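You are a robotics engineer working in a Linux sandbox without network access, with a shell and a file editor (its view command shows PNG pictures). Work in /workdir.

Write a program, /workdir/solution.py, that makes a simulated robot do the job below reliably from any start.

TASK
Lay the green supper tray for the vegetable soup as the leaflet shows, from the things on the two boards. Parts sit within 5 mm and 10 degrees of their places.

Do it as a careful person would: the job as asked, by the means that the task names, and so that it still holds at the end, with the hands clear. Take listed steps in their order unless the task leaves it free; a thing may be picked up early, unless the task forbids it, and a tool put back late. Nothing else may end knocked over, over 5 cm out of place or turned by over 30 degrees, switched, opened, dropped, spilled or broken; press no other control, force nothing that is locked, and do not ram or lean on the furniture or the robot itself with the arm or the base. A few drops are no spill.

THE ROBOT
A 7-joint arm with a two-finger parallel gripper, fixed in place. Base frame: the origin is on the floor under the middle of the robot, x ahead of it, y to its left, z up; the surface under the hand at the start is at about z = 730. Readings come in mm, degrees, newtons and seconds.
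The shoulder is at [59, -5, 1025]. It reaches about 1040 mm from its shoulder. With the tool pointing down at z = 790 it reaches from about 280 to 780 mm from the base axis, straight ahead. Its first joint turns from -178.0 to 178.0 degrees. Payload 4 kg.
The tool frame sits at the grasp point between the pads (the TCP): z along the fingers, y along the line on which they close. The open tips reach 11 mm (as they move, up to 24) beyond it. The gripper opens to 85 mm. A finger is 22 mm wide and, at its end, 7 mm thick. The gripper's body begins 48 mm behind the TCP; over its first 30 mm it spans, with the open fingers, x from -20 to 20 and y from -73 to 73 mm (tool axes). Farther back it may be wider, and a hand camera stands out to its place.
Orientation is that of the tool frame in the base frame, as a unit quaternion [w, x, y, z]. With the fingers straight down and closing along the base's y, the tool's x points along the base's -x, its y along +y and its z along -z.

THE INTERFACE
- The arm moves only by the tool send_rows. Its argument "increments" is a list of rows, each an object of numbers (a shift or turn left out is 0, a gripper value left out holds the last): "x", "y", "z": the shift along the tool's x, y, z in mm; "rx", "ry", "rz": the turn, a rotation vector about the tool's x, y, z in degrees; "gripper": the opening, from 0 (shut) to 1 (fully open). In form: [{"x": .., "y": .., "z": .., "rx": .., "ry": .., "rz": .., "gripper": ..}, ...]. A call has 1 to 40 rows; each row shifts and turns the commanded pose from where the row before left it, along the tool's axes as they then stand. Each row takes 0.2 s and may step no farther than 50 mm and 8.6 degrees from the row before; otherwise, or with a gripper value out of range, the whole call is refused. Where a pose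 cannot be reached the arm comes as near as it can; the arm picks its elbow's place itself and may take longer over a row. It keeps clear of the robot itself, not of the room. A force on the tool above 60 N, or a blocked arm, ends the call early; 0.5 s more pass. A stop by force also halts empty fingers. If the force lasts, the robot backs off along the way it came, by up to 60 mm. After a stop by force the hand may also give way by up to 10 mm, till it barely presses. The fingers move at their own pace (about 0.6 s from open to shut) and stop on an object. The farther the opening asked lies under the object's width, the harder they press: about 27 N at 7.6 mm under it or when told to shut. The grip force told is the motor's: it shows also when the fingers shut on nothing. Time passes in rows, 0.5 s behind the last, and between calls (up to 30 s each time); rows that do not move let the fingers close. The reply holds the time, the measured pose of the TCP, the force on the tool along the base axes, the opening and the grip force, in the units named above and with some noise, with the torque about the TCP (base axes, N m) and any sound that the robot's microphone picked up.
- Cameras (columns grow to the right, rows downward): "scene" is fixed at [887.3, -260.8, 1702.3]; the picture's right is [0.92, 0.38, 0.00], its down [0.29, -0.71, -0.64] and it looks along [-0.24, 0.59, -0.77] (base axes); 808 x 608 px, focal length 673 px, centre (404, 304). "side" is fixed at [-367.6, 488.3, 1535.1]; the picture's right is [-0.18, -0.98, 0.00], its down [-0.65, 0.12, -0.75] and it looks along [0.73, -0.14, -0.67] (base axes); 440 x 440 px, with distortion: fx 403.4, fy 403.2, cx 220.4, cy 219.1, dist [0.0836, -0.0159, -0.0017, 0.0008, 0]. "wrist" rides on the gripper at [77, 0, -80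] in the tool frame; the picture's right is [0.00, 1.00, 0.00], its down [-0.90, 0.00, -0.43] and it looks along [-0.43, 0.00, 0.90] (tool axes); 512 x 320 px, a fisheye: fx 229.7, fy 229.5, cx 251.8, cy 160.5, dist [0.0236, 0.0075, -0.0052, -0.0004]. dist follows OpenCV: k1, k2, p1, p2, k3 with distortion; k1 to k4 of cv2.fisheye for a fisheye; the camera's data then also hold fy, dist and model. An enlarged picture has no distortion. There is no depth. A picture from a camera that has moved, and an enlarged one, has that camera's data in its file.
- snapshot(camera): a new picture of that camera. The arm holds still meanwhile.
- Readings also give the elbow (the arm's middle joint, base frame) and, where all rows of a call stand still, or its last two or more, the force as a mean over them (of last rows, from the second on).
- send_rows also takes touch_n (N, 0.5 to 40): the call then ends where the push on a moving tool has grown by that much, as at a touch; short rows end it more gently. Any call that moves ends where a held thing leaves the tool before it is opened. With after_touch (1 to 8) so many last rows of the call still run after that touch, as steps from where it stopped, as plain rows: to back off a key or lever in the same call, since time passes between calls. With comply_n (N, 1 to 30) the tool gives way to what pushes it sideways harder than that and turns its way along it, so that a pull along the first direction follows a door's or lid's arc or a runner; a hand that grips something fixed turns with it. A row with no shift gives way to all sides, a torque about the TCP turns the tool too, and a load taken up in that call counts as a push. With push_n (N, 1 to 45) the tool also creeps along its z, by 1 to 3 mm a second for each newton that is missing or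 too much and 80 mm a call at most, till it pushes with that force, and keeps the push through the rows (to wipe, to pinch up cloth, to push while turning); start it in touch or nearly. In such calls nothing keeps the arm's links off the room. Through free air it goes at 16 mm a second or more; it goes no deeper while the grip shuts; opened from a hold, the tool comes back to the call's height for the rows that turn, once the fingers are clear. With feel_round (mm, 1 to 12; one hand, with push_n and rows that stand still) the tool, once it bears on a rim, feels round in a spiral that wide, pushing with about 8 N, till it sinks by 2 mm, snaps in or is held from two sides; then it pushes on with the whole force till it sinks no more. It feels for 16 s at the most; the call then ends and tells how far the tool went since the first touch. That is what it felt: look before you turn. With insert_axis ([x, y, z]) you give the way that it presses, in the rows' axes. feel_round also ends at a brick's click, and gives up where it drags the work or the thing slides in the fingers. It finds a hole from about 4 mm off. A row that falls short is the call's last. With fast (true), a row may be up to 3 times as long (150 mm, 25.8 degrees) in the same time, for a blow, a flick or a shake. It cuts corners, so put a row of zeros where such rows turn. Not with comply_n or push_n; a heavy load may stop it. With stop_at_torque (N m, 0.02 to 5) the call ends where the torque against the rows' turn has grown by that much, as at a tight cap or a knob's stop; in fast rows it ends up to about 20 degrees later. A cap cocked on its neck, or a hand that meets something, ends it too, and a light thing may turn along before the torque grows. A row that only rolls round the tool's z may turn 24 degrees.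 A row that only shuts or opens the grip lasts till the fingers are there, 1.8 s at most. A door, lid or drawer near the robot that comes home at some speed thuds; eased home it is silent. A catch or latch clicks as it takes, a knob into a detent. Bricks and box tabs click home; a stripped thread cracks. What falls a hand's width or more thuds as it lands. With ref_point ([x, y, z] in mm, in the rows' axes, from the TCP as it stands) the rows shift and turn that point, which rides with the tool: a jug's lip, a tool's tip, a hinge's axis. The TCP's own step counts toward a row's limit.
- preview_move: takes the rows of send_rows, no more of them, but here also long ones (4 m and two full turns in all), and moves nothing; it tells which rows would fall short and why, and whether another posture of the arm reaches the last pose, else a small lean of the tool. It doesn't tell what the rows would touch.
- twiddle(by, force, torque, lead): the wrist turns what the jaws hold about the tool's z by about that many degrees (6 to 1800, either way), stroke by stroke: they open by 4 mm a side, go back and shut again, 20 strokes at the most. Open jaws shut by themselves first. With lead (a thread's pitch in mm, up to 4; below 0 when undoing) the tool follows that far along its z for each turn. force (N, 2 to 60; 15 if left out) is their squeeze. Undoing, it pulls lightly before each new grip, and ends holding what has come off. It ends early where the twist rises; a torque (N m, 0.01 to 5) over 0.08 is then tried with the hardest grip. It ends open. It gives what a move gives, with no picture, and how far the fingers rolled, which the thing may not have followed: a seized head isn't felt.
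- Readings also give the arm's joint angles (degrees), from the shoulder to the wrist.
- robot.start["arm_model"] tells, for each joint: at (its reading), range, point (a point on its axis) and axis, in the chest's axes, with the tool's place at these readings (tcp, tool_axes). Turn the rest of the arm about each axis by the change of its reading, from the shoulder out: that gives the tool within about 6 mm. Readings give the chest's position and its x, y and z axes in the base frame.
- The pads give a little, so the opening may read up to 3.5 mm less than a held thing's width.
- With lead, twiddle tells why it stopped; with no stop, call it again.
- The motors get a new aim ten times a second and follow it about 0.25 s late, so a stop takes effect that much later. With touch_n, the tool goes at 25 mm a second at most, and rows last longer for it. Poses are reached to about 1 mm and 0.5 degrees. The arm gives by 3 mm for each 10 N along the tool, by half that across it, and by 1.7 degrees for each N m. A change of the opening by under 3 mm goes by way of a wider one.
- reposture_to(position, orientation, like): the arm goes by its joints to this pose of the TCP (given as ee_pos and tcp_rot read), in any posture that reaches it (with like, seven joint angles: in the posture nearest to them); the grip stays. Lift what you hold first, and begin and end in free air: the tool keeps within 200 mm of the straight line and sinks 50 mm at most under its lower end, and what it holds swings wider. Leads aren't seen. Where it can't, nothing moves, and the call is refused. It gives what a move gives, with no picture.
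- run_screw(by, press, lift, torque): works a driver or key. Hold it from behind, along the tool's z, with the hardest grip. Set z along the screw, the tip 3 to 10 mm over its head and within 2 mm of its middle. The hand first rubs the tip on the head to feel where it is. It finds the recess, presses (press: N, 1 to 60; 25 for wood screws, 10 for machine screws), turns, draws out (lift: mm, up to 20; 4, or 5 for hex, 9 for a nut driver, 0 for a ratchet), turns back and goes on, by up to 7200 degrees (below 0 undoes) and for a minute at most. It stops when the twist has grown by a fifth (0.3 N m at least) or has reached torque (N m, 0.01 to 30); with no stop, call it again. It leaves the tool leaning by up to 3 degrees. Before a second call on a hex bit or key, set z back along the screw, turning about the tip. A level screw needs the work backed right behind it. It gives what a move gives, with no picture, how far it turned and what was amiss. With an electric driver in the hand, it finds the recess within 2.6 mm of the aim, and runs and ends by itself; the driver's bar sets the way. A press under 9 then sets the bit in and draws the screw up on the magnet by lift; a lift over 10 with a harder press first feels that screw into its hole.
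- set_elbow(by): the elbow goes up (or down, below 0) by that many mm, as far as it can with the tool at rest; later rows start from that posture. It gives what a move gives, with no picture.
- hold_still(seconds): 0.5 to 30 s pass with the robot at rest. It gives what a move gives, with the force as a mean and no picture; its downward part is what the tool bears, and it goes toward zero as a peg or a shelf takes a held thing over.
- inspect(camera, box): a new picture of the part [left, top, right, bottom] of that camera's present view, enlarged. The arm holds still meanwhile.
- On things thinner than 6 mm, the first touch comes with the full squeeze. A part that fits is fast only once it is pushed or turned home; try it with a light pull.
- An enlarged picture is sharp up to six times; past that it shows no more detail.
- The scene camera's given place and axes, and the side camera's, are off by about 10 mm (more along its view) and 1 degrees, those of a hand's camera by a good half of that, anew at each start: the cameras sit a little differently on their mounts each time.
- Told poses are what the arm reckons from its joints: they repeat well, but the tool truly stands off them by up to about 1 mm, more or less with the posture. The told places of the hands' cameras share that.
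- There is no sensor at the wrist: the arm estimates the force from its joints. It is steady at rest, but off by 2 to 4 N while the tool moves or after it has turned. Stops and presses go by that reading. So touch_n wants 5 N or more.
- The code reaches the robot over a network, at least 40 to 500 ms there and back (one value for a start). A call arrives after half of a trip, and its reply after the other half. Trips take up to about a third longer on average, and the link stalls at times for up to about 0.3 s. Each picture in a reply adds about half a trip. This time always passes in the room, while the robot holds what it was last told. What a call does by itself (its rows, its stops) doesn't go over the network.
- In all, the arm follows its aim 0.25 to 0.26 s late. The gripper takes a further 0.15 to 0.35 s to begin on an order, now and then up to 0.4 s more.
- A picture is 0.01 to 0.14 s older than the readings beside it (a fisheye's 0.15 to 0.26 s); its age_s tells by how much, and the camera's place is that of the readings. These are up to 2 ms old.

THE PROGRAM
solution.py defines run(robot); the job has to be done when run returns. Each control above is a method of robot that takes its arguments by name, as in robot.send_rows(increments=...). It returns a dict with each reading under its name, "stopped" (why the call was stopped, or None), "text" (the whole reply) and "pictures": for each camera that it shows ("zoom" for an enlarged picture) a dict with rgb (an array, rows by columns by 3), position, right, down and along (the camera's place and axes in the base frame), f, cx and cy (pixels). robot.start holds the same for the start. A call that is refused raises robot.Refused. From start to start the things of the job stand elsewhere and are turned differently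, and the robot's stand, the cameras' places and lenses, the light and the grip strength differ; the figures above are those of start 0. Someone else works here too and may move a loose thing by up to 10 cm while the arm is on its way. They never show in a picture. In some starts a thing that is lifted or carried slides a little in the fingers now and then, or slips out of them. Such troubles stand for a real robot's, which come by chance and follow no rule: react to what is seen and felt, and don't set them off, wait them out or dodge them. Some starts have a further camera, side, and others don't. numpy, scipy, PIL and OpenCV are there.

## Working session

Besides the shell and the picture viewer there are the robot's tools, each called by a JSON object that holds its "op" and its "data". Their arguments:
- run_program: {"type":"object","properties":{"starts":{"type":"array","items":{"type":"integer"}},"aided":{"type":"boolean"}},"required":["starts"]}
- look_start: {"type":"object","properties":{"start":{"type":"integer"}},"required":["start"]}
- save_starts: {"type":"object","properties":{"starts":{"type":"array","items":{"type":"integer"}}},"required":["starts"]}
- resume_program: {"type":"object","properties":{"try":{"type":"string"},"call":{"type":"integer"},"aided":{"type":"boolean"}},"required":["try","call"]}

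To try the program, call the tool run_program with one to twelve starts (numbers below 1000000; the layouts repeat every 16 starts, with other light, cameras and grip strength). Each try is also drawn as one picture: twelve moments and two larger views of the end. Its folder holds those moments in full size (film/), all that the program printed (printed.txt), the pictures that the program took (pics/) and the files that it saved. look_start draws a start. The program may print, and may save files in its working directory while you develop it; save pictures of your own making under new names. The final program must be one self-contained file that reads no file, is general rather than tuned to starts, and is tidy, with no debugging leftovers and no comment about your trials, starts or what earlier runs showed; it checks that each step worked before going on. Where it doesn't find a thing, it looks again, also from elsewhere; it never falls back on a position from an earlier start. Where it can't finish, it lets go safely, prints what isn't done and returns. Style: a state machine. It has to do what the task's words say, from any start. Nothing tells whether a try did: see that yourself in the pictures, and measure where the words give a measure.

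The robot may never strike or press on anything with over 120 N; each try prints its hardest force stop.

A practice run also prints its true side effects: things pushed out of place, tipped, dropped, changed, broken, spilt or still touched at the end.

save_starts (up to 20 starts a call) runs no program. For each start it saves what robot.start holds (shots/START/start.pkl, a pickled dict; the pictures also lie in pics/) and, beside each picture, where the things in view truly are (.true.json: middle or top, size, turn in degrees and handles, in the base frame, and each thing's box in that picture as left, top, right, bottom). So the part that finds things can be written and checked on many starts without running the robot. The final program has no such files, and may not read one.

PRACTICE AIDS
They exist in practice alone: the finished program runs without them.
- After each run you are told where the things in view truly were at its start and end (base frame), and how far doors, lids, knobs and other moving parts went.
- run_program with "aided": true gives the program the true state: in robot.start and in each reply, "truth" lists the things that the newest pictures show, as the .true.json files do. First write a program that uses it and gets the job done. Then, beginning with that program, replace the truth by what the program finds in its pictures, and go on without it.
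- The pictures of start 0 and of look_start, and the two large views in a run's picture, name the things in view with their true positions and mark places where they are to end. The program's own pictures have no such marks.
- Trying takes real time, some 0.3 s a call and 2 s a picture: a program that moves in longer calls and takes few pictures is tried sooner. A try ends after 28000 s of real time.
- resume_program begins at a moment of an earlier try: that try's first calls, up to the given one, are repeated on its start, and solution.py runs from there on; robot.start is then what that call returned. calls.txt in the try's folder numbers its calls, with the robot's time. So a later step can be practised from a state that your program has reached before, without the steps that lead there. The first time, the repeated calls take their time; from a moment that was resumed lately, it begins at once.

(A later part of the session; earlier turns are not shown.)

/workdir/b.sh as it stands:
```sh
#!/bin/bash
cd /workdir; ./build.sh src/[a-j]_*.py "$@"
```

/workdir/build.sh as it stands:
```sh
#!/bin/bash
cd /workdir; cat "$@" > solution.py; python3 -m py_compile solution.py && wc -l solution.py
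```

{"op": "run_program", "data": {"starts": [84,85,86,88,89,90,91,92,93,94,95,96]}}

```text
start 84: the program ran to its end; ended at 686 s after 467 calls; force stops 0; side effects: none; picture: runs/035_start84/film.png
truly, at the start (base frame, mm): green supper tray middle [447.0, 320.0, 738.0], turned -45.0 degrees; cruet block middle [712.0, 154.0, 752.0], turned -45.0 degrees; olive oil cruet middle [839.0, 253.0, 788.0], turned 84.0 degrees; salt pot middle [566.0, 166.0, 769.0], turned -110.0 degrees; pepper pot middle [612.0, -31.0, 760.0], turned -92.0 degrees; almond oil cruet middle [585.0, 53.0, 797.0], turned -107.0 degrees; yellow saucer middle [217.0, 687.0, 749.0], turned -23.0 degrees; yellow bowl middle [302.0, 530.0, 766.0], turned -44.0 degrees; toast rack middle [227.0, 452.0, 754.0], turned 46.0 degrees; toast half middle [675.0, -29.0, 768.0], turned -45.0 degrees; toast half middle [701.0, -3.0, 768.0], turned -45.0 degrees; toast half middle [726.0, 22.0, 768.0], turned -45.0 degrees; yellow spoon middle [131.0, 541.0, 750.0], turned -44.0 degrees; beech board middle [680.0, 87.0, 742.0], turned -45.0 degrees
truly, at the end (base frame, mm): green supper tray middle [447.0, 320.0, 738.0], turned -45.0 degrees; cruet block middle [496.0, 368.0, 747.0], turned -45.0 degrees; olive oil cruet middle [445.0, 419.0, 798.0], turned 154.0 degrees; salt pot middle [478.0, 386.0, 770.0], turned -114.0 degrees; pepper pot middle [512.0, 352.0, 770.0], turned -51.0 degrees; almond oil cruet middle [548.0, 317.0, 798.0], turned -77.0 degrees; yellow saucer middle [367.0, 356.0, 744.0], turned -42.0 degrees; yellow bowl middle [367.0, 356.0, 765.0], turned -65.0 degrees; toast rack middle [495.0, 229.0, 749.0], turned -45.0 degrees; toast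 half middle [495.0, 227.0, 769.0], turned -45.0 degrees; toast half middle [477.0, 211.0, 769.0], turned -45.0 degrees; toast half middle [512.0, 247.0, 769.0], turned -45.0 degrees; yellow spoon middle [430.0, 284.0, 745.0], turned -135.0 degrees; bread slice middle [675.0, 473.0, 769.0]; bread plate middle [657.0, 468.0, 749.0], turned -45.0 degrees; bread slice middle [651.0, 505.0, 760.0]
The salt pot has slipped out of the fingers.
The tray is laid.

start 85: the program ran to its end; ended at 645 s after 416 calls; force stops 0; side effects: none; picture: runs/035_start85/film.png
truly, at the start (base frame, mm): green supper tray middle [364.0, 311.0, 738.0], turned -43.0 degrees; cruet block middle [622.0, 141.0, 752.0], turned -46.0 degrees; olive oil cruet middle [674.0, 338.0, 788.0], turned -43.0 degrees; salt pot middle [719.0, 281.0, 760.0], turned 149.0 degrees; pepper pot middle [739.0, 213.0, 760.0], turned 164.0 degrees; almond oil cruet middle [498.0, 162.0, 797.0], turned 122.0 degrees; yellow saucer middle [146.0, 684.0, 749.0], turned 119.0 degrees; yellow bowl middle [258.0, 574.0, 766.0], turned -66.0 degrees; toast rack middle [144.0, 476.0, 754.0], turned 45.0 degrees; toast half middle [583.0, -41.0, 768.0], turned -46.0 degrees; toast half middle [609.0, -16.0, 768.0], turned -46.0 degrees; toast half middle [634.0, 9.0, 768.0], turned -46.0 degrees; yellow spoon middle [50.0, 567.0, 750.0], turned -45.0 degrees; beech board middle [589.0, 74.0, 742.0], turned -46.0 degrees; soup bowl middle [780.0, -85.0, 758.0], turned -58.0 degrees
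truly, at the end (base frame, mm): green supper tray middle [364.0, 311.0, 738.0], turned -43.0 degrees; cruet block middle [410.0, 360.0, 747.0], turned -43.0 degrees; olive oil cruet middle [357.0, 411.0, 798.0], turned 11.0 degrees; salt pot middle [392.0, 376.0, 770.0], turned -156.0 degrees; pepper pot middle [428.0, 343.0, 770.0], turned -141.0 degrees; almond oil cruet middle [462.0, 310.0, 798.0], turned 136.0 degrees; yellow saucer middle [282.0, 345.0, 744.0], turned 144.0 degrees; yellow bowl middle [283.0, 345.0, 765.0], turned -91.0 degrees; toast rack middle [414.0, 221.0, 749.0], turned -44.0 degrees; toast half middle [430.0, 240.0, 769.0], turned -44.0 degrees; toast half middle [396.0, 202.0, 769.0], turned -44.0 degrees; toast half middle [415.0, 220.0, 769.0], turned -44.0 degrees; yellow spoon middle [348.0, 275.0, 745.0], turned -133.0 degrees; bread plate middle [587.0, 467.0, 749.0], turned -45.0 degrees; bread slice middle [604.0, 473.0, 769.0]; soup spoon middle [497.0, 557.0, 768.0], turned -48.0 degrees
The tray is laid.

start 86: the program ran to its end; ended at 483 s after 415 calls; force stops 0; side effects: none; picture: runs/035_start86/film.png
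truly, at the start (base frame, mm): green supper tray middle [482.0, 279.0, 738.0], turned -43.0 degrees; cruet block middle [745.0, 122.0, 752.0], turned -45.0 degrees; olive oil cruet middle [793.0, 302.0, 788.0], turned 5.0 degrees; salt pot middle [634.0, 65.0, 769.0], turned 15.0 degrees; pepper pot middle [611.0, -20.0, 760.0], turned -15.0 degrees; almond oil cruet middle [839.0, -86.0, 788.0], turned 46.0 degrees; yellow saucer middle [206.0, 658.0, 749.0], turned -32.0 degrees; yellow bowl middle [405.0, 603.0, 757.0], turned -165.0 degrees; toast rack middle [219.0, 418.0, 754.0], turned 136.0 degrees; toast half middle [708.0, -60.0, 768.0], turned -45.0 degrees; toast half middle [734.0, -35.0, 768.0], turned -45.0 degrees; toast half middle [759.0, -10.0, 768.0], turned -45.0 degrees; yellow spoon middle [150.0, 515.0, 750.0], turned -52.0 degrees; beech board middle [713.0, 55.0, 742.0], turned -45.0 degrees
truly, at the end (base frame, mm): green supper tray middle [482.0, 279.0, 738.0], turned -43.0 degrees; cruet block middle [528.0, 329.0, 747.0], turned -43.0 degrees; olive oil cruet middle [475.0, 378.0, 798.0], turned 56.0 degrees; salt pot middle [511.0, 345.0, 770.0], turned 46.0 degrees; pepper pot middle [545.0, 312.0, 770.0], turned 18.0 degrees; almond oil cruet middle [582.0, 279.0, 798.0], turned 110.0 degrees; yellow saucer middle [400.0, 315.0, 744.0], turned -18.0 degrees; yellow bowl middle [400.0, 314.0, 765.0], turned 154.0 degrees; toast rack middle [533.0, 189.0, 749.0], turned 137.0 degrees; toast half middle [532.0, 190.0, 769.0], turned -43.0 degrees; toast half middle [515.0, 171.0, 769.0], turned -43.0 degrees; toast half middle [549.0, 208.0, 769.0], turned -43.0 degrees; yellow spoon middle [466.0, 244.0, 745.0], turned -134.0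 degrees; bread slice middle [710.0, 438.0, 769.0]; bread plate middle [693.0, 432.0, 749.0], turned -45.0 degrees; bread slice middle [686.0, 470.0, 760.0]
The tray is laid.

start 88: the program ran to its end; ended at 567 s after 413 calls; force stops 0; side effects: none; picture: runs/035_start88/film.png
truly, at the start (base frame, mm): green supper tray middle [420.0, 305.0, 738.0], turned -45.0 degrees; cruet block middle [731.0, 205.0, 743.0], turned -27.0 degrees; olive oil cruet middle [540.0, 17.0, 797.0], turned -2.0 degrees; salt pot middle [626.0, 157.0, 769.0], turned 83.0 degrees; pepper pot middle [605.0, -94.0, 760.0], turned -19.0 degrees; almond oil cruet middle [624.0, 67.0, 797.0], turned -90.0 degrees; yellow saucer middle [154.0, 627.0, 749.0], turned 153.0 degrees; yellow bowl middle [243.0, 501.0, 766.0], turned -42.0 degrees; toast rack middle [178.0, 379.0, 754.0], turned -12.0 degrees; toast half middle [640.0, -64.0, 768.0], turned -45.0 degrees; toast half middle [665.0, -39.0, 768.0], turned -45.0 degrees; toast half middle [691.0, -13.0, 768.0], turned -45.0 degrees; yellow spoon middle [72.0, 507.0, 750.0], turned -42.0 degrees; bread slice middle [639.0, 438.0, 769.0]; bread plate middle [622.0, 432.0, 749.0], turned -45.0 degrees; bread slice middle [671.0, 422.0, 759.0]
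truly, at the end (base frame, mm): green supper tray middle [420.0, 305.0, 738.0], turned -45.0 degrees; cruet block middle [468.0, 354.0, 747.0], turned -45.0 degrees; olive oil cruet middle [417.0, 406.0, 798.0], turned 47.0 degrees; salt pot middle [451.0, 372.0, 770.0], turned 112.0 degrees; pepper pot middle [486.0, 336.0, 770.0], turned 30.0 degrees; almond oil cruet middle [520.0, 303.0, 798.0], turned -61.0 degrees; yellow saucer middle [340.0, 341.0, 744.0], turned 112.0 degrees; yellow bowl middle [339.0, 342.0, 765.0], turned -66.0 degrees; toast rack middle [467.0, 215.0, 749.0], turned -45.0 degrees; toast half middle [484.0, 232.0, 769.0], turned -45.0 degrees; toast half middle [467.0, 216.0, 769.0], turned -45.0 degrees; toast half middle [448.0, 197.0, 769.0], turned -45.0 degrees; yellow spoon middle [404.0, 269.0, 745.0], turned -135.0 degrees; bread slice middle [639.0, 438.0, 769.0]; bread plate middle [622.0, 432.0, 749.0], turned -45.0 degrees; soup spoon middle [532.0, 522.0, 768.0], turned -48.0 degrees
The tray is laid.

start 89: the program ran to its end; ended at 555 s after 462 calls; force stops 0; side effects: none; picture: runs/035_start89/film.png
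truly, at the start (base frame, mm): green supper tray middle [465.0, 286.0, 738.0], turned -50.0 degrees; cruet block middle [739.0, 113.0, 752.0], turned -38.0 degrees; olive oil cruet middle [762.0, 266.0, 788.0], turned -101.0 degrees; salt pot middle [601.0, 53.0, 769.0], turned -33.0 degrees; pepper pot middle [850.0, 29.0, 769.0], turned -112.0 degrees; almond oil cruet middle [636.0, -19.0, 797.0], turned 0.0 degrees; yellow saucer middle [205.0, 682.0, 748.0], turned -41.0 degrees; yellow bowl middle [340.0, 548.0, 766.0], turned 177.0 degrees; toast rack middle [218.0, 396.0, 754.0], turned 120.0 degrees; toast half middle [724.0, -73.0, 768.0], turned -38.0 degrees; toast half middle [746.0, -44.0, 768.0], turned -38.0 degrees; toast half middle [768.0, -16.0, 768.0], turned -38.0 degrees; yellow spoon middle [127.0, 510.0, 750.0], turned -41.0 degrees; soup spoon middle [603.0, 522.0, 768.0], turned -48.0 degrees; bread slice middle [710.0, 438.0, 769.0]; bread plate middle [693.0, 432.0, 749.0], turned -45.0 degrees
truly, at the end (base frame, mm): green supper tray middle [465.0, 286.0, 738.0], turned -50.0 degrees; cruet block middle [517.0, 329.0, 747.0], turned -51.0 degrees; olive oil cruet middle [470.0, 386.0, 798.0], turned -70.0 degrees; salt pot middle [502.0, 347.0, 770.0], turned 1.0 degrees; pepper pot middle [532.0, 310.0, 770.0], turned -47.0 degrees; almond oil cruet middle [564.0, 273.0, 798.0], turned 33.0 degrees; yellow saucer middle [387.0, 332.0, 744.0], turned -27.0 degrees; yellow bowl middle [386.0, 332.0, 765.0], turned 171.0 degrees; toast rack middle [502.0, 192.0, 749.0], turned 129.0 degrees; toast half middle [521.0, 209.0, 769.0], turned -51.0 degrees; toast half middle [502.0, 192.0, 769.0], turned -51.0 degrees; toast half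 middle [482.0, 177.0, 769.0], turned -51.0 degrees; yellow spoon middle [443.0, 254.0, 745.0], turned -141.0 degrees; bread slice middle [710.0, 438.0, 769.0]; bread plate middle [693.0, 432.0, 749.0], turned -45.0 degrees; soup spoon middle [603.0, 522.0, 768.0], turned -48.0 degrees
The bowl has slipped out of the fingers.
The tray is laid.

start 90: the program ran to its end; ended at 637 s after 426 calls; force stops 0; side effects: none; picture: runs/035_start90/film.png
truly, at the start (base frame, mm): green supper tray middle [484.0, -46.0, 738.0], turned -89.0 degrees; cruet block middle [628.0, -343.0, 750.0], turned -139.0 degrees; olive oil cruet middle [487.0, -260.0, 797.0], turned -90.0 degrees; salt pot middle [426.0, -555.0, 760.0], turned -5.0 degrees; pepper pot middle [353.0, -297.0, 761.0], turned 152.0 degrees; almond oil cruet middle [568.0, -468.0, 797.0], turned 48.0 degrees; yellow saucer middle [620.0, 368.0, 746.0], turned 77.0 degrees; yellow bowl middle [472.0, 200.0, 766.0], turned 164.0 degrees; toast rack middle [500.0, 380.0, 754.0], turned -173.0 degrees; toast half middle [407.0, -448.0, 768.0], turned -90.0 degrees; toast half middle [443.0, -448.0, 768.0], turned -90.0 degrees; toast half middle [479.0, -448.0, 768.0], turned -90.0 degrees; yellow spoon middle [432.0, 344.0, 750.0], turned -86.0 degrees; beech board middle [506.0, 293.0, 734.0], turned -86.0 degrees; soup spoon middle [745.0, 42.0, 768.0], turned -93.0 degrees; soup bowl middle [744.0, 69.0, 758.0], turned -90.0 degrees
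truly, at the end (base frame, mm): green supper tray middle [484.0, -46.0, 738.0], turned -89.0 degrees; cruet block middle [552.0, -43.0, 747.0], turned -89.0 degrees; olive oil cruet middle [550.0, 30.0, 798.0], turned -57.0 degrees; salt pot middle [552.0, -20.0, 770.0], turned 48.0 degrees; pepper pot middle [554.0, -68.0, 770.0], turned -165.0 degrees; almond oil cruet middle [555.0, -116.0, 798.0], turned 61.0 degrees; yellow saucer middle [451.0, 39.0, 744.0], turned 93.0 degrees; yellow bowl middle [451.0, 39.0, 765.0], turned 147.0 degrees; toast rack middle [456.0, -144.0, 749.0], turned 91.0 degrees; toast half middle [481.0, -143.0, 769.0], turned -89.0 degrees; toast half middle [456.0, -144.0, 769.0], turned -88.0 degrees; toast half middle [430.0, -143.0, 769.0], turned -88.0 degrees; yellow spoon middle [447.0, -59.0, 745.0], turned -179.0 degrees; bread slice middle [761.0, -93.0, 769.0]; bread plate middle [745.0, -85.0, 749.0], turned -90.0 degrees; bread slice middle [768.0, -53.0, 760.0]
The tray is laid.

start 91: the program ran to its end; ended at 588 s after 450 calls; force stops 0; side effects: none; picture: runs/035_start91/film.png
truly, at the start (base frame, mm): green supper tray middle [438.0, 386.0, 738.0], turned -45.0 degrees; cruet block middle [666.0, 259.0, 752.0], turned 57.0 degrees; olive oil cruet middle [722.0, -39.0, 788.0], turned -112.0 degrees; salt pot middle [549.0, 182.0, 769.0], turned -45.0 degrees; pepper pot middle [821.0, 138.0, 769.0], turned -106.0 degrees; almond oil cruet middle [730.0, 202.0, 797.0], turned 136.0 degrees; yellow saucer middle [162.0, 765.0, 749.0], turned 150.0 degrees; yellow bowl middle [318.0, 656.0, 766.0], turned 3.0 degrees; toast rack middle [231.0, 493.0, 754.0], turned -22.0 degrees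; toast half middle [675.0, 42.0, 768.0], turned -45.0 degrees; toast half middle [701.0, 67.0, 768.0], turned -45.0 degrees; toast half middle [726.0, 93.0, 768.0], turned -45.0 degrees; yellow spoon middle [115.0, 602.0, 750.0], turned -39.0 degrees; beech board middle [203.0, 622.0, 734.0], turned -39.0 degrees
truly, at the end (base frame, mm): green supper tray middle [438.0, 386.0, 738.0], turned -45.0 degrees; cruet block middle [487.0, 435.0, 747.0], turned 135.0 degrees; olive oil cruet middle [435.0, 487.0, 798.0], turned -54.0 degrees; salt pot middle [470.0, 451.0, 770.0], turned -16.0 degrees; pepper pot middle [504.0, 417.0, 770.0], turned -56.0 degrees; almond oil cruet middle [538.0, 383.0, 798.0], turned 165.0 degrees; yellow saucer middle [358.0, 423.0, 744.0], turned 169.0 degrees; yellow bowl middle [358.0, 422.0, 765.0], turned -27.0 degrees; toast rack middle [485.0, 296.0, 749.0], turned -45.0 degrees; toast half middle [501.0, 314.0, 769.0], turned -45.0 degrees; toast half middle [485.0, 295.0, 769.0], turned -45.0 degrees; toast half middle [467.0, 278.0, 769.0], turned -45.0 degrees; yellow spoon middle [421.0, 351.0, 745.0], turned -136.0 degrees; bread plate middle [657.0, 538.0, 749.0], turned -45.0 degrees; bread slice middle [675.0, 544.0, 769.0]; soup spoon middle [567.0, 628.0, 768.0], turned -48.0 degrees
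The tray is laid.

start 92: the program ran to its end; ended at 612 s after 412 calls; force stops 0; side effects: none; picture: runs/035_start92/film.png
truly, at the start (base frame, mm): green supper tray middle [474.0, 269.0, 738.0], turned -48.0 degrees; cruet block middle [806.0, 156.0, 750.0], turned -145.0 degrees; olive oil cruet middle [753.0, 275.0, 788.0], turned -157.0 degrees; salt pot middle [668.0, -96.0, 760.0], turned -6.0 degrees; pepper pot middle [630.0, 108.0, 769.0], turned 117.0 degrees; almond oil cruet middle [759.0, -170.0, 788.0], turned 179.0 degrees; yellow saucer middle [166.0, 637.0, 749.0], turned -76.0 degrees; yellow bowl middle [413.0, 602.0, 757.0], turned 59.0 degrees; toast rack middle [282.0, 434.0, 754.0], turned -60.0 degrees; toast half middle [711.0, -64.0, 768.0], turned -45.0 degrees; toast half middle [736.0, -39.0, 768.0], turned -45.0 degrees; toast half middle [762.0, -13.0, 768.0], turned -45.0 degrees; yellow spoon middle [146.0, 497.0, 750.0], turned -38.0 degrees; bread slice middle [710.0, 438.0, 769.0]; soup spoon middle [603.0, 522.0, 768.0], turned -48.0 degrees; bread plate middle [693.0, 432.0, 749.0], turned -45.0 degrees
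truly, at the end (base frame, mm): green supper tray middle [474.0, 269.0, 738.0], turned -48.0 degrees; cruet block middle [525.0, 315.0, 747.0], turned -48.0 degrees; olive oil cruet middle [477.0, 368.0, 798.0], turned -121.0 degrees; salt pot middle [510.0, 334.0, 770.0], turned 40.0 degrees; pepper pot middle [542.0, 297.0, 770.0], turned 144.0 degrees; almond oil cruet middle [575.0, 262.0, 798.0], turned -135.0 degrees; yellow saucer middle [397.0, 309.0, 744.0], turned -69.0 degrees; yellow bowl middle [397.0, 309.0, 765.0], turned 14.0 degrees; toast rack middle [517.0, 176.0, 749.0], turned -48.0 degrees; toast half middle [498.0, 158.0, 769.0], turned -48.0 degrees; toast half middle [517.0, 176.0, 769.0], turned -47.0 degrees; toast half middle [535.0, 192.0, 769.0], turned -48.0 degrees; yellow spoon middle [456.0, 234.0, 745.0], turned -138.0 degrees; bread slice middle [710.0, 438.0, 769.0]; bread plate middle [693.0, 432.0, 749.0], turned -45.0 degrees; bread slice middle [686.0, 470.0, 760.0]
The tray is laid.

start 93: the program ran to its end; ended at 788 s after 479 calls; force stops 0; side effects: none; picture: runs/035_start93/film.png
truly, at the start (base frame, mm): green supper tray middle [518.0, -100.0, 738.0], turned -90.0 degrees; cruet block middle [612.0, -395.0, 752.0], turned -90.0 degrees; olive oil cruet middle [546.0, -325.0, 797.0], turned 50.0 degrees; salt pot middle [516.0, -603.0, 761.0], turned 164.0 degrees; pepper pot middle [457.0, -301.0, 769.0], turned 152.0 degrees; almond oil cruet middle [455.0, -410.0, 797.0], turned -9.0 degrees; yellow saucer middle [616.0, 373.0, 747.0], turned -172.0 degrees; yellow bowl middle [678.0, 170.0, 762.0], turned -76.0 degrees; toast rack middle [547.0, 226.0, 754.0], turned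 -2.0 degrees; toast half middle [457.0, -498.0, 768.0], turned -90.0 degrees; toast half middle [493.0, -498.0, 768.0], turned -90.0 degrees; toast half middle [529.0, -498.0, 768.0], turned -90.0 degrees; yellow spoon middle [483.0, 287.0, 750.0], turned -92.0 degrees; soup spoon middle [795.0, -8.0, 768.0], turned -93.0 degrees; bread slice middle [812.0, -143.0, 769.0]; bread plate middle [795.0, -134.0, 749.0], turned -90.0 degrees
truly, at the end (base frame, mm): green supper tray middle [518.0, -100.0, 738.0], turned -90.0 degrees; cruet block middle [586.0, -101.0, 747.0], turned -90.0 degrees; olive oil cruet middle [587.0, -28.0, 798.0], turned 81.0 degrees; salt pot middle [585.0, -77.0, 770.0], turned -166.0 degrees; pepper pot middle [585.0, -126.0, 770.0], turned 62.0 degrees; almond oil cruet middle [586.0, -172.0, 798.0], turned 22.0 degrees; yellow saucer middle [487.0, -17.0, 744.0], turned 179.0 degrees; yellow bowl middle [487.0, -17.0, 765.0], turned -135.0 degrees; toast rack middle [487.0, -198.0, 749.0], turned -90.0 degrees; toast half middle [461.0, -198.0, 769.0], turned -91.0 degrees; toast half middle [487.0, -198.0, 769.0], turned -90.0 degrees; toast half middle [512.0, -198.0, 769.0], turned -90.0 degrees; yellow spoon middle [481.0, -114.0, 745.0], turned 179.0 degrees; bread slice middle [812.0, -143.0, 769.0]; bread plate middle [795.0, -134.0, 749.0], turned -90.0 degrees; bread slice middle [818.0, -103.0, 760.0]
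The pepper pot has slipped out of the fingers.
The tray is laid.

start 94: the program ran to its end; ended at 479 s after 415 calls; force stops 0; side effects: none; picture: runs/035_start94/film.png
truly, at the start (base frame, mm): green supper tray middle [513.0, 172.0, 738.0], turned -44.0 degrees; cruet block middle [828.0, -31.0, 752.0], turned 115.0 degrees; olive oil cruet middle [715.0, -67.0, 797.0], turned 115.0 degrees; salt pot middle [605.0, -55.0, 769.0], turned 109.0 degrees; pepper pot middle [766.0, -252.0, 760.0], turned 55.0 degrees; almond oil cruet middle [634.0, -116.0, 788.0], turned -105.0 degrees; yellow saucer middle [300.0, 543.0, 748.0], turned 180.0 degrees; yellow bowl middle [361.0, 374.0, 766.0], turned -47.0 degrees; toast rack middle [294.0, 291.0, 754.0], turned -132.0 degrees; toast half middle [746.0, -170.0, 768.0], turned -45.0 degrees; toast half middle [772.0, -145.0, 768.0], turned -45.0 degrees; toast half middle [797.0, -119.0, 768.0], turned -45.0 degrees; yellow spoon middle [191.0, 394.0, 750.0], turned -47.0 degrees; beech board middle [281.0, 401.0, 734.0], turned -47.0 degrees; soup bowl middle [618.0, 434.0, 758.0], turned -45.0 degrees; soup spoon middle [638.0, 416.0, 768.0], turned -48.0 degrees
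truly, at the end (base frame, mm): green supper tray middle [513.0, 172.0, 738.0], turned -44.0 degrees; cruet block middle [561.0, 219.0, 747.0], turned 136.0 degrees; olive oil cruet middle [509.0, 269.0, 798.0], turned 145.0 degrees; salt pot middle [544.0, 236.0, 770.0], turned 139.0 degrees; pepper pot middle [579.0, 202.0, 770.0], turned 125.0 degrees; almond oil cruet middle [614.0, 168.0, 798.0], turned -75.0 degrees; yellow saucer middle [431.0, 209.0, 744.0], turned 170.0 degrees; yellow bowl middle [431.0, 209.0, 765.0], turned -69.0 degrees; toast rack middle [560.0, 83.0, 749.0], turned 136.0 degrees; toast half middle [542.0, 65.0, 769.0], turned -45.0 degrees; toast half middle [577.0, 101.0, 769.0], turned -45.0 degrees; toast half middle [560.0, 82.0, 769.0], turned -44.0 degrees; yellow spoon middle [496.0, 136.0, 745.0], turned -134.0 degrees; bread slice middle [746.0, 332.0, 769.0]; bread plate middle [728.0, 326.0, 749.0], turned -45.0 degrees; bread slice middle [722.0, 364.0, 760.0]
The tray is laid.

start 95: the program ran to its end; ended at 621 s after 458 calls; force stops 0; side effects: none; picture: runs/035_start95/film.png
truly, at the start (base frame, mm): green supper tray middle [374.0, 350.0, 738.0], turned -45.0 degrees; cruet block middle [641.0, 153.0, 752.0], turned -45.0 degrees; olive oil cruet middle [533.0, 144.0, 797.0], turned -160.0 degrees; salt pot middle [661.0, 288.0, 760.0], turned 113.0 degrees; pepper pot middle [498.0, 52.0, 769.0], turned 164.0 degrees; almond oil cruet middle [708.0, -75.0, 788.0], turned 122.0 degrees; yellow saucer middle [127.0, 678.0, 749.0], turned -48.0 degrees; yellow bowl middle [264.0, 591.0, 766.0], turned -117.0 degrees; toast rack middle [146.0, 498.0, 754.0], turned 42.0 degrees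; toast half middle [605.0, -29.0, 768.0], turned -45.0 degrees; toast half middle [630.0, -4.0, 768.0], turned -45.0 degrees; toast half middle [655.0, 22.0, 768.0], turned -45.0 degrees; yellow spoon middle [57.0, 594.0, 750.0], turned -48.0 degrees; beech board middle [147.0, 599.0, 734.0], turned -48.0 degrees
truly, at the end (base frame, mm): green supper tray middle [374.0, 350.0, 738.0], turned -45.0 degrees; cruet block middle [422.0, 397.0, 747.0], turned -45.0 degrees; olive oil cruet middle [370.0, 450.0, 798.0], turned -117.0 degrees; salt pot middle [404.0, 415.0, 770.0], turned 166.0 degrees; pepper pot middle [438.0, 381.0, 770.0], turned -163.0 degrees; almond oil cruet middle [473.0, 346.0, 798.0], turned 174.0 degrees; yellow saucer middle [292.0, 388.0, 744.0], turned -35.0 degrees; yellow bowl middle [293.0, 388.0, 765.0], turned -134.0 degrees; toast rack middle [421.0, 259.0, 749.0], turned -45.0 degrees; toast half middle [403.0, 241.0, 769.0], turned -44.0 degrees; toast half middle [420.0, 260.0, 769.0], turned -45.0 degrees; toast half middle [438.0, 278.0, 769.0], turned -44.0 degrees; yellow spoon middle [356.0, 314.0, 745.0], turned -135.0 degrees; soup spoon middle [497.0, 557.0, 768.0], turned -48.0 degrees; bread slice middle [604.0, 473.0, 769.0]; bread plate middle [587.0, 467.0, 749.0], turned -45.0 degrees
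The tray is laid.

start 96: the program ran to its end; ended at 480 s after 420 calls; force stops 0; side effects: none; picture: runs/035_start96/film.png
truly, at the start (base frame, mm): green supper tray middle [461.0, 402.0, 738.0], turned -43.0 degrees; cruet block middle [712.0, 224.0, 752.0], turned -45.0 degrees; olive oil cruet middle [672.0, 162.0, 797.0], turned 30.0 degrees; salt pot middle [736.0, 386.0, 760.0], turned -116.0 degrees; pepper pot middle [597.0, 54.0, 760.0], turned 72.0 degrees; almond oil cruet middle [552.0, 191.0, 797.0], turned -171.0 degrees; yellow saucer middle [192.0, 694.0, 749.0], turned -48.0 degrees; yellow bowl middle [312.0, 612.0, 766.0], turned -43.0 degrees; toast rack middle [211.0, 513.0, 754.0], turned 42.0 degrees; toast half middle [675.0, 42.0, 768.0], turned -45.0 degrees; toast half middle [701.0, 67.0, 768.0], turned -45.0 degrees; toast half middle [726.0, 93.0, 768.0], turned -45.0 degrees; yellow spoon middle [122.0, 610.0, 750.0], turned -48.0 degrees; beech board middle [212.0, 615.0, 734.0], turned -48.0 degrees
truly, at the end (base frame, mm): green supper tray middle [461.0, 402.0, 738.0], turned -43.0 degrees; cruet block middle [508.0, 452.0, 747.0], turned -44.0 degrees; olive oil cruet middle [454.0, 503.0, 798.0], turned 71.0 degrees; salt pot middle [491.0, 468.0, 770.0], turned -75.0 degrees; pepper pot middle [525.0, 435.0, 770.0], turned 113.0 degrees; almond oil cruet middle [561.0, 403.0, 798.0], turned -150.0 degrees; yellow saucer middle [379.0, 437.0, 744.0], turned -88.0 degrees; yellow bowl middle [379.0, 438.0, 765.0], turned -63.0 degrees; toast rack middle [508.0, 314.0, 749.0], turned -43.0 degrees; toast half middle [524.0, 332.0, 769.0], turned -43.0 degrees; toast half middle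 [489.0, 295.0, 769.0], turned -43.0 degrees; toast half middle [507.0, 314.0, 769.0], turned -43.0 degrees; yellow spoon middle [443.0, 368.0, 745.0], turned -134.0 degrees; bread slice middle [675.0, 543.0, 769.0]; bread plate middle [657.0, 538.0, 749.0], turned -45.0 degrees; soup spoon middle [567.0, 627.0, 768.0], turned -48.0 degrees
The tray is laid.
```

```bash
cd /workdir && cat >> ends.txt <<'E'
84|447 320 -45|496 368 -45|445 419|478 386|512 352|548 317|367 356|367 356|495 229 -45|495 227 -45|477 211 -45|512 247 -45|430 284 -135
85|364 311 -43|410 360 -43|357 411|392 376|428 343|462 310|282 345|283 345|414 221 -44|430 240 -44|396 202 -44|415 220 -44|348 275 -133
86|482 279 -43|528 329 -43|475 378|511 345|545 312|582 279|400 315|400 314|533 189 137|532 190 -43|515 171 -43|549 208 -43|466 244 -134
88|420 305 -45|468 354 -45|417 406|451 372|486 336|520 303|340 341|339 342|467 215 -45|484 232 -45|467 216 -45|448 197 -45|404 269 -135
89|465 286 -50|517 329 -51|470 386|502 347|532 310|564 273|387 332|386 332|502 192 129|521 209 -51|502 192 -51|482 177 -51|443 254 -141
90|484 -46 -89|552 -43 -89|550 30|552 -20|554 -68|555 -116|451 39|451 39|456 -144 91|481 -143 -89|456 -144 -88|430 -143 -88|447 -59 -179
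91|438 386 -45|487 435 135|435 487|470 451|504 417|538 383|358 423|358 422|485 296 -45|501 314 -45|485 295 -45|467 278 -45|421 351 -136
92|474 269 -48|525 315 -48|477 368|510 334|542 297|575 262|397 309|397 309|517 176 -48|498 158 -48|517 176 -47|535 192 -48|456 234 -138
93|518 -100 -90|586 -101 -90|587 -28|585 -77|585 -126|586 -172|487 -17|487 -17|487 -198 -90|461 -198 -91|487 -198 -90|512 -198 -90|481 -114 179
94|513 172 -44|561 219 136|509 269|544 236|579 202|614 168|431 209|431 209|560 83 136|542 65 -45|577 101 -45|560 82 -44|496 136 -134
95|374 350 -45|422 397 -45|370 450|404 415|438 381|473 346|292 388|293 388|421 259 -45|403 241 -44|420 260 -45|438 278 -44|356 314 -135
96|461 402 -43|508 452 -44|454 503|491 468|525 435|561 403|379 437|379 438|508 314 -43|524 332 -43|489 295 -43|507 314 -43|443 368 -134
E
cat meas.py; python meas.py 12; cmp solution.py final_c.py
```

```text
# lines: start | tray x y yaw | block x y yaw | olive | salt | pepper | almond | saucer | bowl | rack x y yaw | toast x y yaw (x3) | spoon x y yaw
import sys,numpy as np
G=[('block',0,67,0,180),('oli',-73,67),('salt',-24,67),('pep',24,67),('alm',73,67),('sau',-83,-31),('bowl',-83,-31),('rack',98,-31,0,180),('t',98,None,0,180),('t',98,None,0,180),('t',98,None,0,180),('spoon',13.3,-39.3,-90,360)]
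for line in open('ends.txt').read().strip().split('\n')[-int(sys.argv[1]):]:
    c=[list(map(float,f.split())) for f in line.split('|')]; x,y,a=c[1]; r=np.radians(a); R=np.array([[np.cos(r),np.sin(r)],[-np.sin(r),np.cos(r)]]); out=[]; w=0; wa=0
    for g,v in zip(G,c[2:]):
        p=R@(np.array(v[:2])-(x,y)); gy=g[2] if g[2] is not None else -31+25.5*round((p[1]+31)/25.5); e=p-(g[1],gy); w=max(w,np.hypot(*e))
        if len(g)>3: wa=max(wa,abs((v[2]-a-g[3]+g[4]/2)%g[4]-g[4]/2))
        out.append(f'{g[0]} {e[0]:.1f},{e[1]:.1f}')
    print(int(c[0][0]),f'worst {w:.1f} mm {wa:.0f} deg |',' '.join(out))
84 worst 2.4 mm 0 deg | block 0.7,1.6 oli 1.6,1.6 salt -0.7,1.6 pep -0.7,1.6 alm 0.5,2.3 sau 1.0,-0.1 bowl 1.0,-0.1 rack 0.3,0.6 t 1.7,-0.8 t 0.3,0.6 t -0.4,-0.2 spoon 0.1,1.8
85 worst 2.1 mm 1 deg | block 0.2,0.2 oli -0.3,1.4 salt 0.1,-0.4 pep 1.0,0.1 alm -0.6,-0.9 sau -0.2,-0.1 bowl 0.6,0.6 rack -0.1,-0.7 t -1.3,-1.4 t -0.3,-1.4 t 1.4,-0.8 spoon -0.4,2.1
86 worst 3.0 mm 1 deg | block -0.5,0.9 oli 0.4,0.6 salt 0.2,1.0 pep -0.4,0.1 alm 0.1,1.2 sau -1.5,1.4 bowl -0.8,0.7 rack 0.7,-0.0 t -0.7,0.0 t -0.2,0.0 t -0.6,-0.7 spoon -1.1,2.8
88 worst 2.7 mm 0 deg | block -0.7,1.6 oli -0.5,2.3 salt -1.5,2.3 pep 0.7,1.6 alm -0.9,2.3 sau 1.0,-0.1 bowl -0.4,-0.1 rack -1.1,0.6 t -1.1,-0.9 t -1.8,1.3 t -1.8,-0.1 spoon 0.8,2.5
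89 worst 3.6 mm 1 deg | block 0.5,0.5 oli -0.4,1.1 salt 1.1,0.6 pep 0.7,-0.2 alm 0.6,0.5 sau -2.4,0.8 bowl -3.0,0.1 rack -2.2,-1.1 t -3.0,-1.1 t -2.2,-1.1 t -3.6,-0.5 spoon -2.9,1.9
90 worst 3.3 mm 1 deg | block -1.8,1.0 oli -1.8,0.3 salt -0.8,1.4 pep -0.8,2.6 alm -1.8,2.8 sau -2.6,-0.5 bowl -2.6,-0.5 rack -0.5,1.3 t -1.1,0.8 t -0.5,1.3 t -2.0,0.8 spoon -0.9,2.1
91 worst 2.7 mm 1 deg | block 0.0,2.3 oli -0.5,2.3 salt 0.7,1.6 pep 0.7,1.6 alm -0.2,1.6 sau 0.3,0.6 bowl 1.0,-0.1 rack -1.1,0.6 t -2.5,-0.9 t -0.4,-0.1 t -1.1,0.6 spoon -0.6,2.5
92 worst 3.4 mm 1 deg | block -0.1,1.7 oli 1.4,1.5 salt -0.2,3.2 pep 0.7,2.3 alm -0.2,3.4 sau 1.8,0.5 bowl 1.8,0.5 rack -0.1,0.7 t 0.5,0.1 t -0.1,0.7 t 0.0,-0.7 spoon 0.7,2.5
93 worst 2.4 mm 1 deg | block 1.0,1.0 oli 1.0,2.0 salt 1.0,0.0 pep 2.0,0.0 alm -1.0,1.0 sau 0.0,0.0 bowl 0.0,0.0 rack 0.0,-0.0 t 0.0,-0.5 t 0.0,-0.0 t 0.0,-0.5 spoon 0.7,2.3
94 worst 2.9 mm 1 deg | block 1.9,0.2 oli 2.7,-0.0 salt 1.8,0.6 pep 2.6,0.4 alm 2.4,0.3 sau -1.7,0.7 bowl -1.7,0.7 rack -2.4,-0.4 t -2.8,-0.3 t -2.6,-1.1 t -1.7,-1.1 spoon -0.5,1.6
95 worst 1.9 mm 1 deg | block 0.7,0.2 oli -0.5,0.9 salt -0.7,0.2 pep -0.7,0.2 alm -0.2,0.2 sau -1.9,-0.1 bowl -1.1,0.6 rack -0.4,-0.1 t -0.4,-0.1 t -1.8,-0.1 t -1.8,-0.2 spoon -0.6,1.1
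96 worst 5.3 mm 1 deg | block 0.3,1.6 oli -1.0,2.1 salt 0.9,1.7 pep 0.3,0.8 alm -0.5,1.9 sau -0.8,0.7 bowl -1.5,1.4 rack -3.6,-1.3 t -4.2,-2.7 t -4.5,-2.7 t -4.3,-2.0 spoon -3.3,2.2
```

View /workdir/runs/035_start93/film.png

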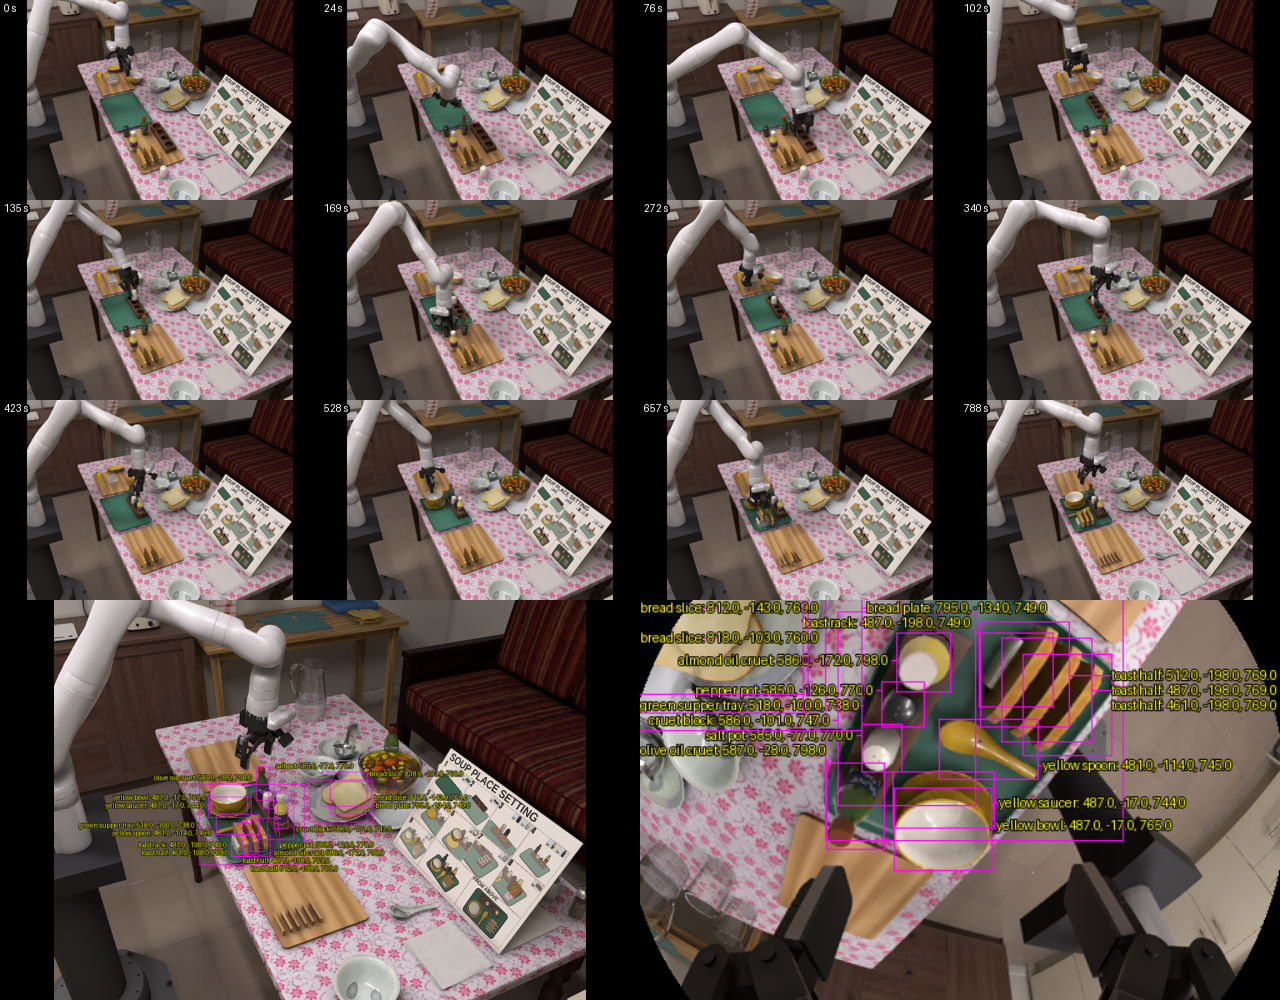

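```bash
cd /workdir && cat rec.py; ls runs/035_start96; ls runs/035_start96/pics | wc -l; ls runs/035_start96/pics | head -8; head -20 runs/035_start96/calls.txt | cut -c1-200; cat bias.py
```

```text
# offline access to the pictures of a run without logging
from off import *
import json
np.set_printoptions(precision=1,suppress=True,linewidth=200)
class Rec:
    def __init__(s,d,start_from):
        s.d=f'/workdir/runs/{d}'; s.start=pickle.load(open(f'/workdir/runs/{start_from}/start.pkl','rb')); s.arm=Arm(FakeRobot(s.start))
        s.cams={n:Camera(n,p,s.arm.tool) for n,p in s.start['pictures'].items()}
        calls=[l.split() for l in open(s.d+'/calls.txt')]; ins=[int(c[0]) for c in calls if c[-1]=='inspect']
        fs=sorted(glob.glob(s.d+'/pics/*_zoom.png'),key=lambda f:int(os.path.basename(f).split('_')[0])); assert len(fs)==len(ins),(len(fs),len(ins))
        s.P={}; tool=s.arm.tool
        for n,f in zip(ins,fs):
            j=json.load(open(f[:-4]+'.json')); name=next((k for k,c in s.cams.items() if not c.on_hand and np.linalg.norm(c.mount[:3,3]-j['position'])<2),'wrist')
            if name=='wrist': tool=told_pose(j)@inverse(s.cams['wrist'].mount)
            s.P[n]=dict(j,file=f,cam=name,tool=tool)
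        s.groups=[]
        for n in ins:
            if s.groups and s.groups[-1][-1]==n-1: s.groups[-1].append(n)
            else: s.groups.append([n])
    def view(s,n,gap=85.):
        p=dict(s.P[n]); p['rgb']=np.ascontiguousarray(cv2.imread(p['file'])[:,:,::-1]); a=s.arm; a.tool=a.aim=p['tool']; a.gap=gap; po=a.posture(a.tool); a.elbow=po.elbow; a.roll=float(po.roll); c=s.cams[p['cam']]
        v=View(p,c,a.tool,a.bodies(c)); v.n=n; return v
    def views(s,*n,gap=85.): return [s.view(k,gap) for k in n]
    def table(s):
        f=s.d+'/table.pkl'; tb=Table(730.)
        if not os.path.exists(f):
            tb.spot_tray(s.views(*s.groups[0])); V=s.views(*sum(s.groups[1:8],[])); tb.z,sc=calibrate(V,tb.strip[:3,3],730.); tb.take_stock(V)
            pickle.dump((tb.z,tb.strip,[t.pose for t in tb.things],{k:(c.correction,c.white) for k,c in s.cams.items()}),open(f,'wb'))
        tb.z,tb.strip,ps,cs=pickle.load(open(f,'rb'))
        for t,p in zip(tb.things,ps): t.pose=p
        for k,c in s.cams.items(): c.correction,c.white=cs[k]
        return tb
def sg(r,t=None): return f'sup {r.support:.2f} fill {r.fill:.2f} seen {r.seen:.1f} merit {r.merit:.2f}'+(f' at {apply(r.pose,t.solid.centre)} tilt {tilt_of(r.pose):.0f}' if t else '')
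calls.txt
film
film.png
pics
printed.txt
solution.py
448
000_scene.json
000_scene.png
000_side.json
000_side.png
000_wrist.json
000_wrist.png
001_zoom.json
001_zoom.png
1 0.1 s inspect
2 0.2 s inspect
3 0.3 s inspect
4 3.1 s send_rows
5 3.2 s inspect
6 3.3 s inspect
7 3.4 s inspect
8 3.5 s inspect
9 3.6 s inspect
10 3.7 s inspect
11 3.8 s inspect
12 6.4 s send_rows
13 6.5 s inspect
14 11.1 s send_rows
15 12.9 s set_elbow
16 12.9 s inspect
17 14.4 s send_rows
18 14.5 s inspect
19 17.9 s send_rows
20 19.4 s set_elbow
import sys,numpy as np
G=[('block',0,67,0,180),('oli',-73,67),('salt',-24,67),('pep',24,67),('alm',73,67),('sau',-83,-31),('bowl',-83,-31),('rack',98,-31,0,180),('t',98,None,0,180),('t',98,None,0,180),('t',98,None,0,180),('spoon',13.3,-39.3,-90,360)]
E=[];A=[]
for line in open('ends.txt').read().strip().split('\n')[-int(sys.argv[1]):]:
    c=[list(map(float,f.split())) for f in line.split('|')]; x,y,a=c[1]; r=np.radians(a); R=np.array([[np.cos(r),np.sin(r)],[-np.sin(r),np.cos(r)]]); row=[]
    for g,v in zip(G,c[2:]):
        p=R@(np.array(v[:2])-(x,y)); gy=g[2] if g[2] is not None else -31+25.5*round((p[1]+31)/25.5); row.append(p-(g[1],gy))
    E.append(row); A.append((c[0][0],a))
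E=np.array(E); np.set_printoptions(precision=2,suppress=True)
for g,m,s in zip(G,E.mean(0),E.std(0)): print(g[0],m,s)
for a,e in zip(A,E): print(a, e[[0,5,7,11]].mean(0))
```

```bash
cd /workdir && ./b.sh exp/devtail.py
```

```text
1924 solution.py
```

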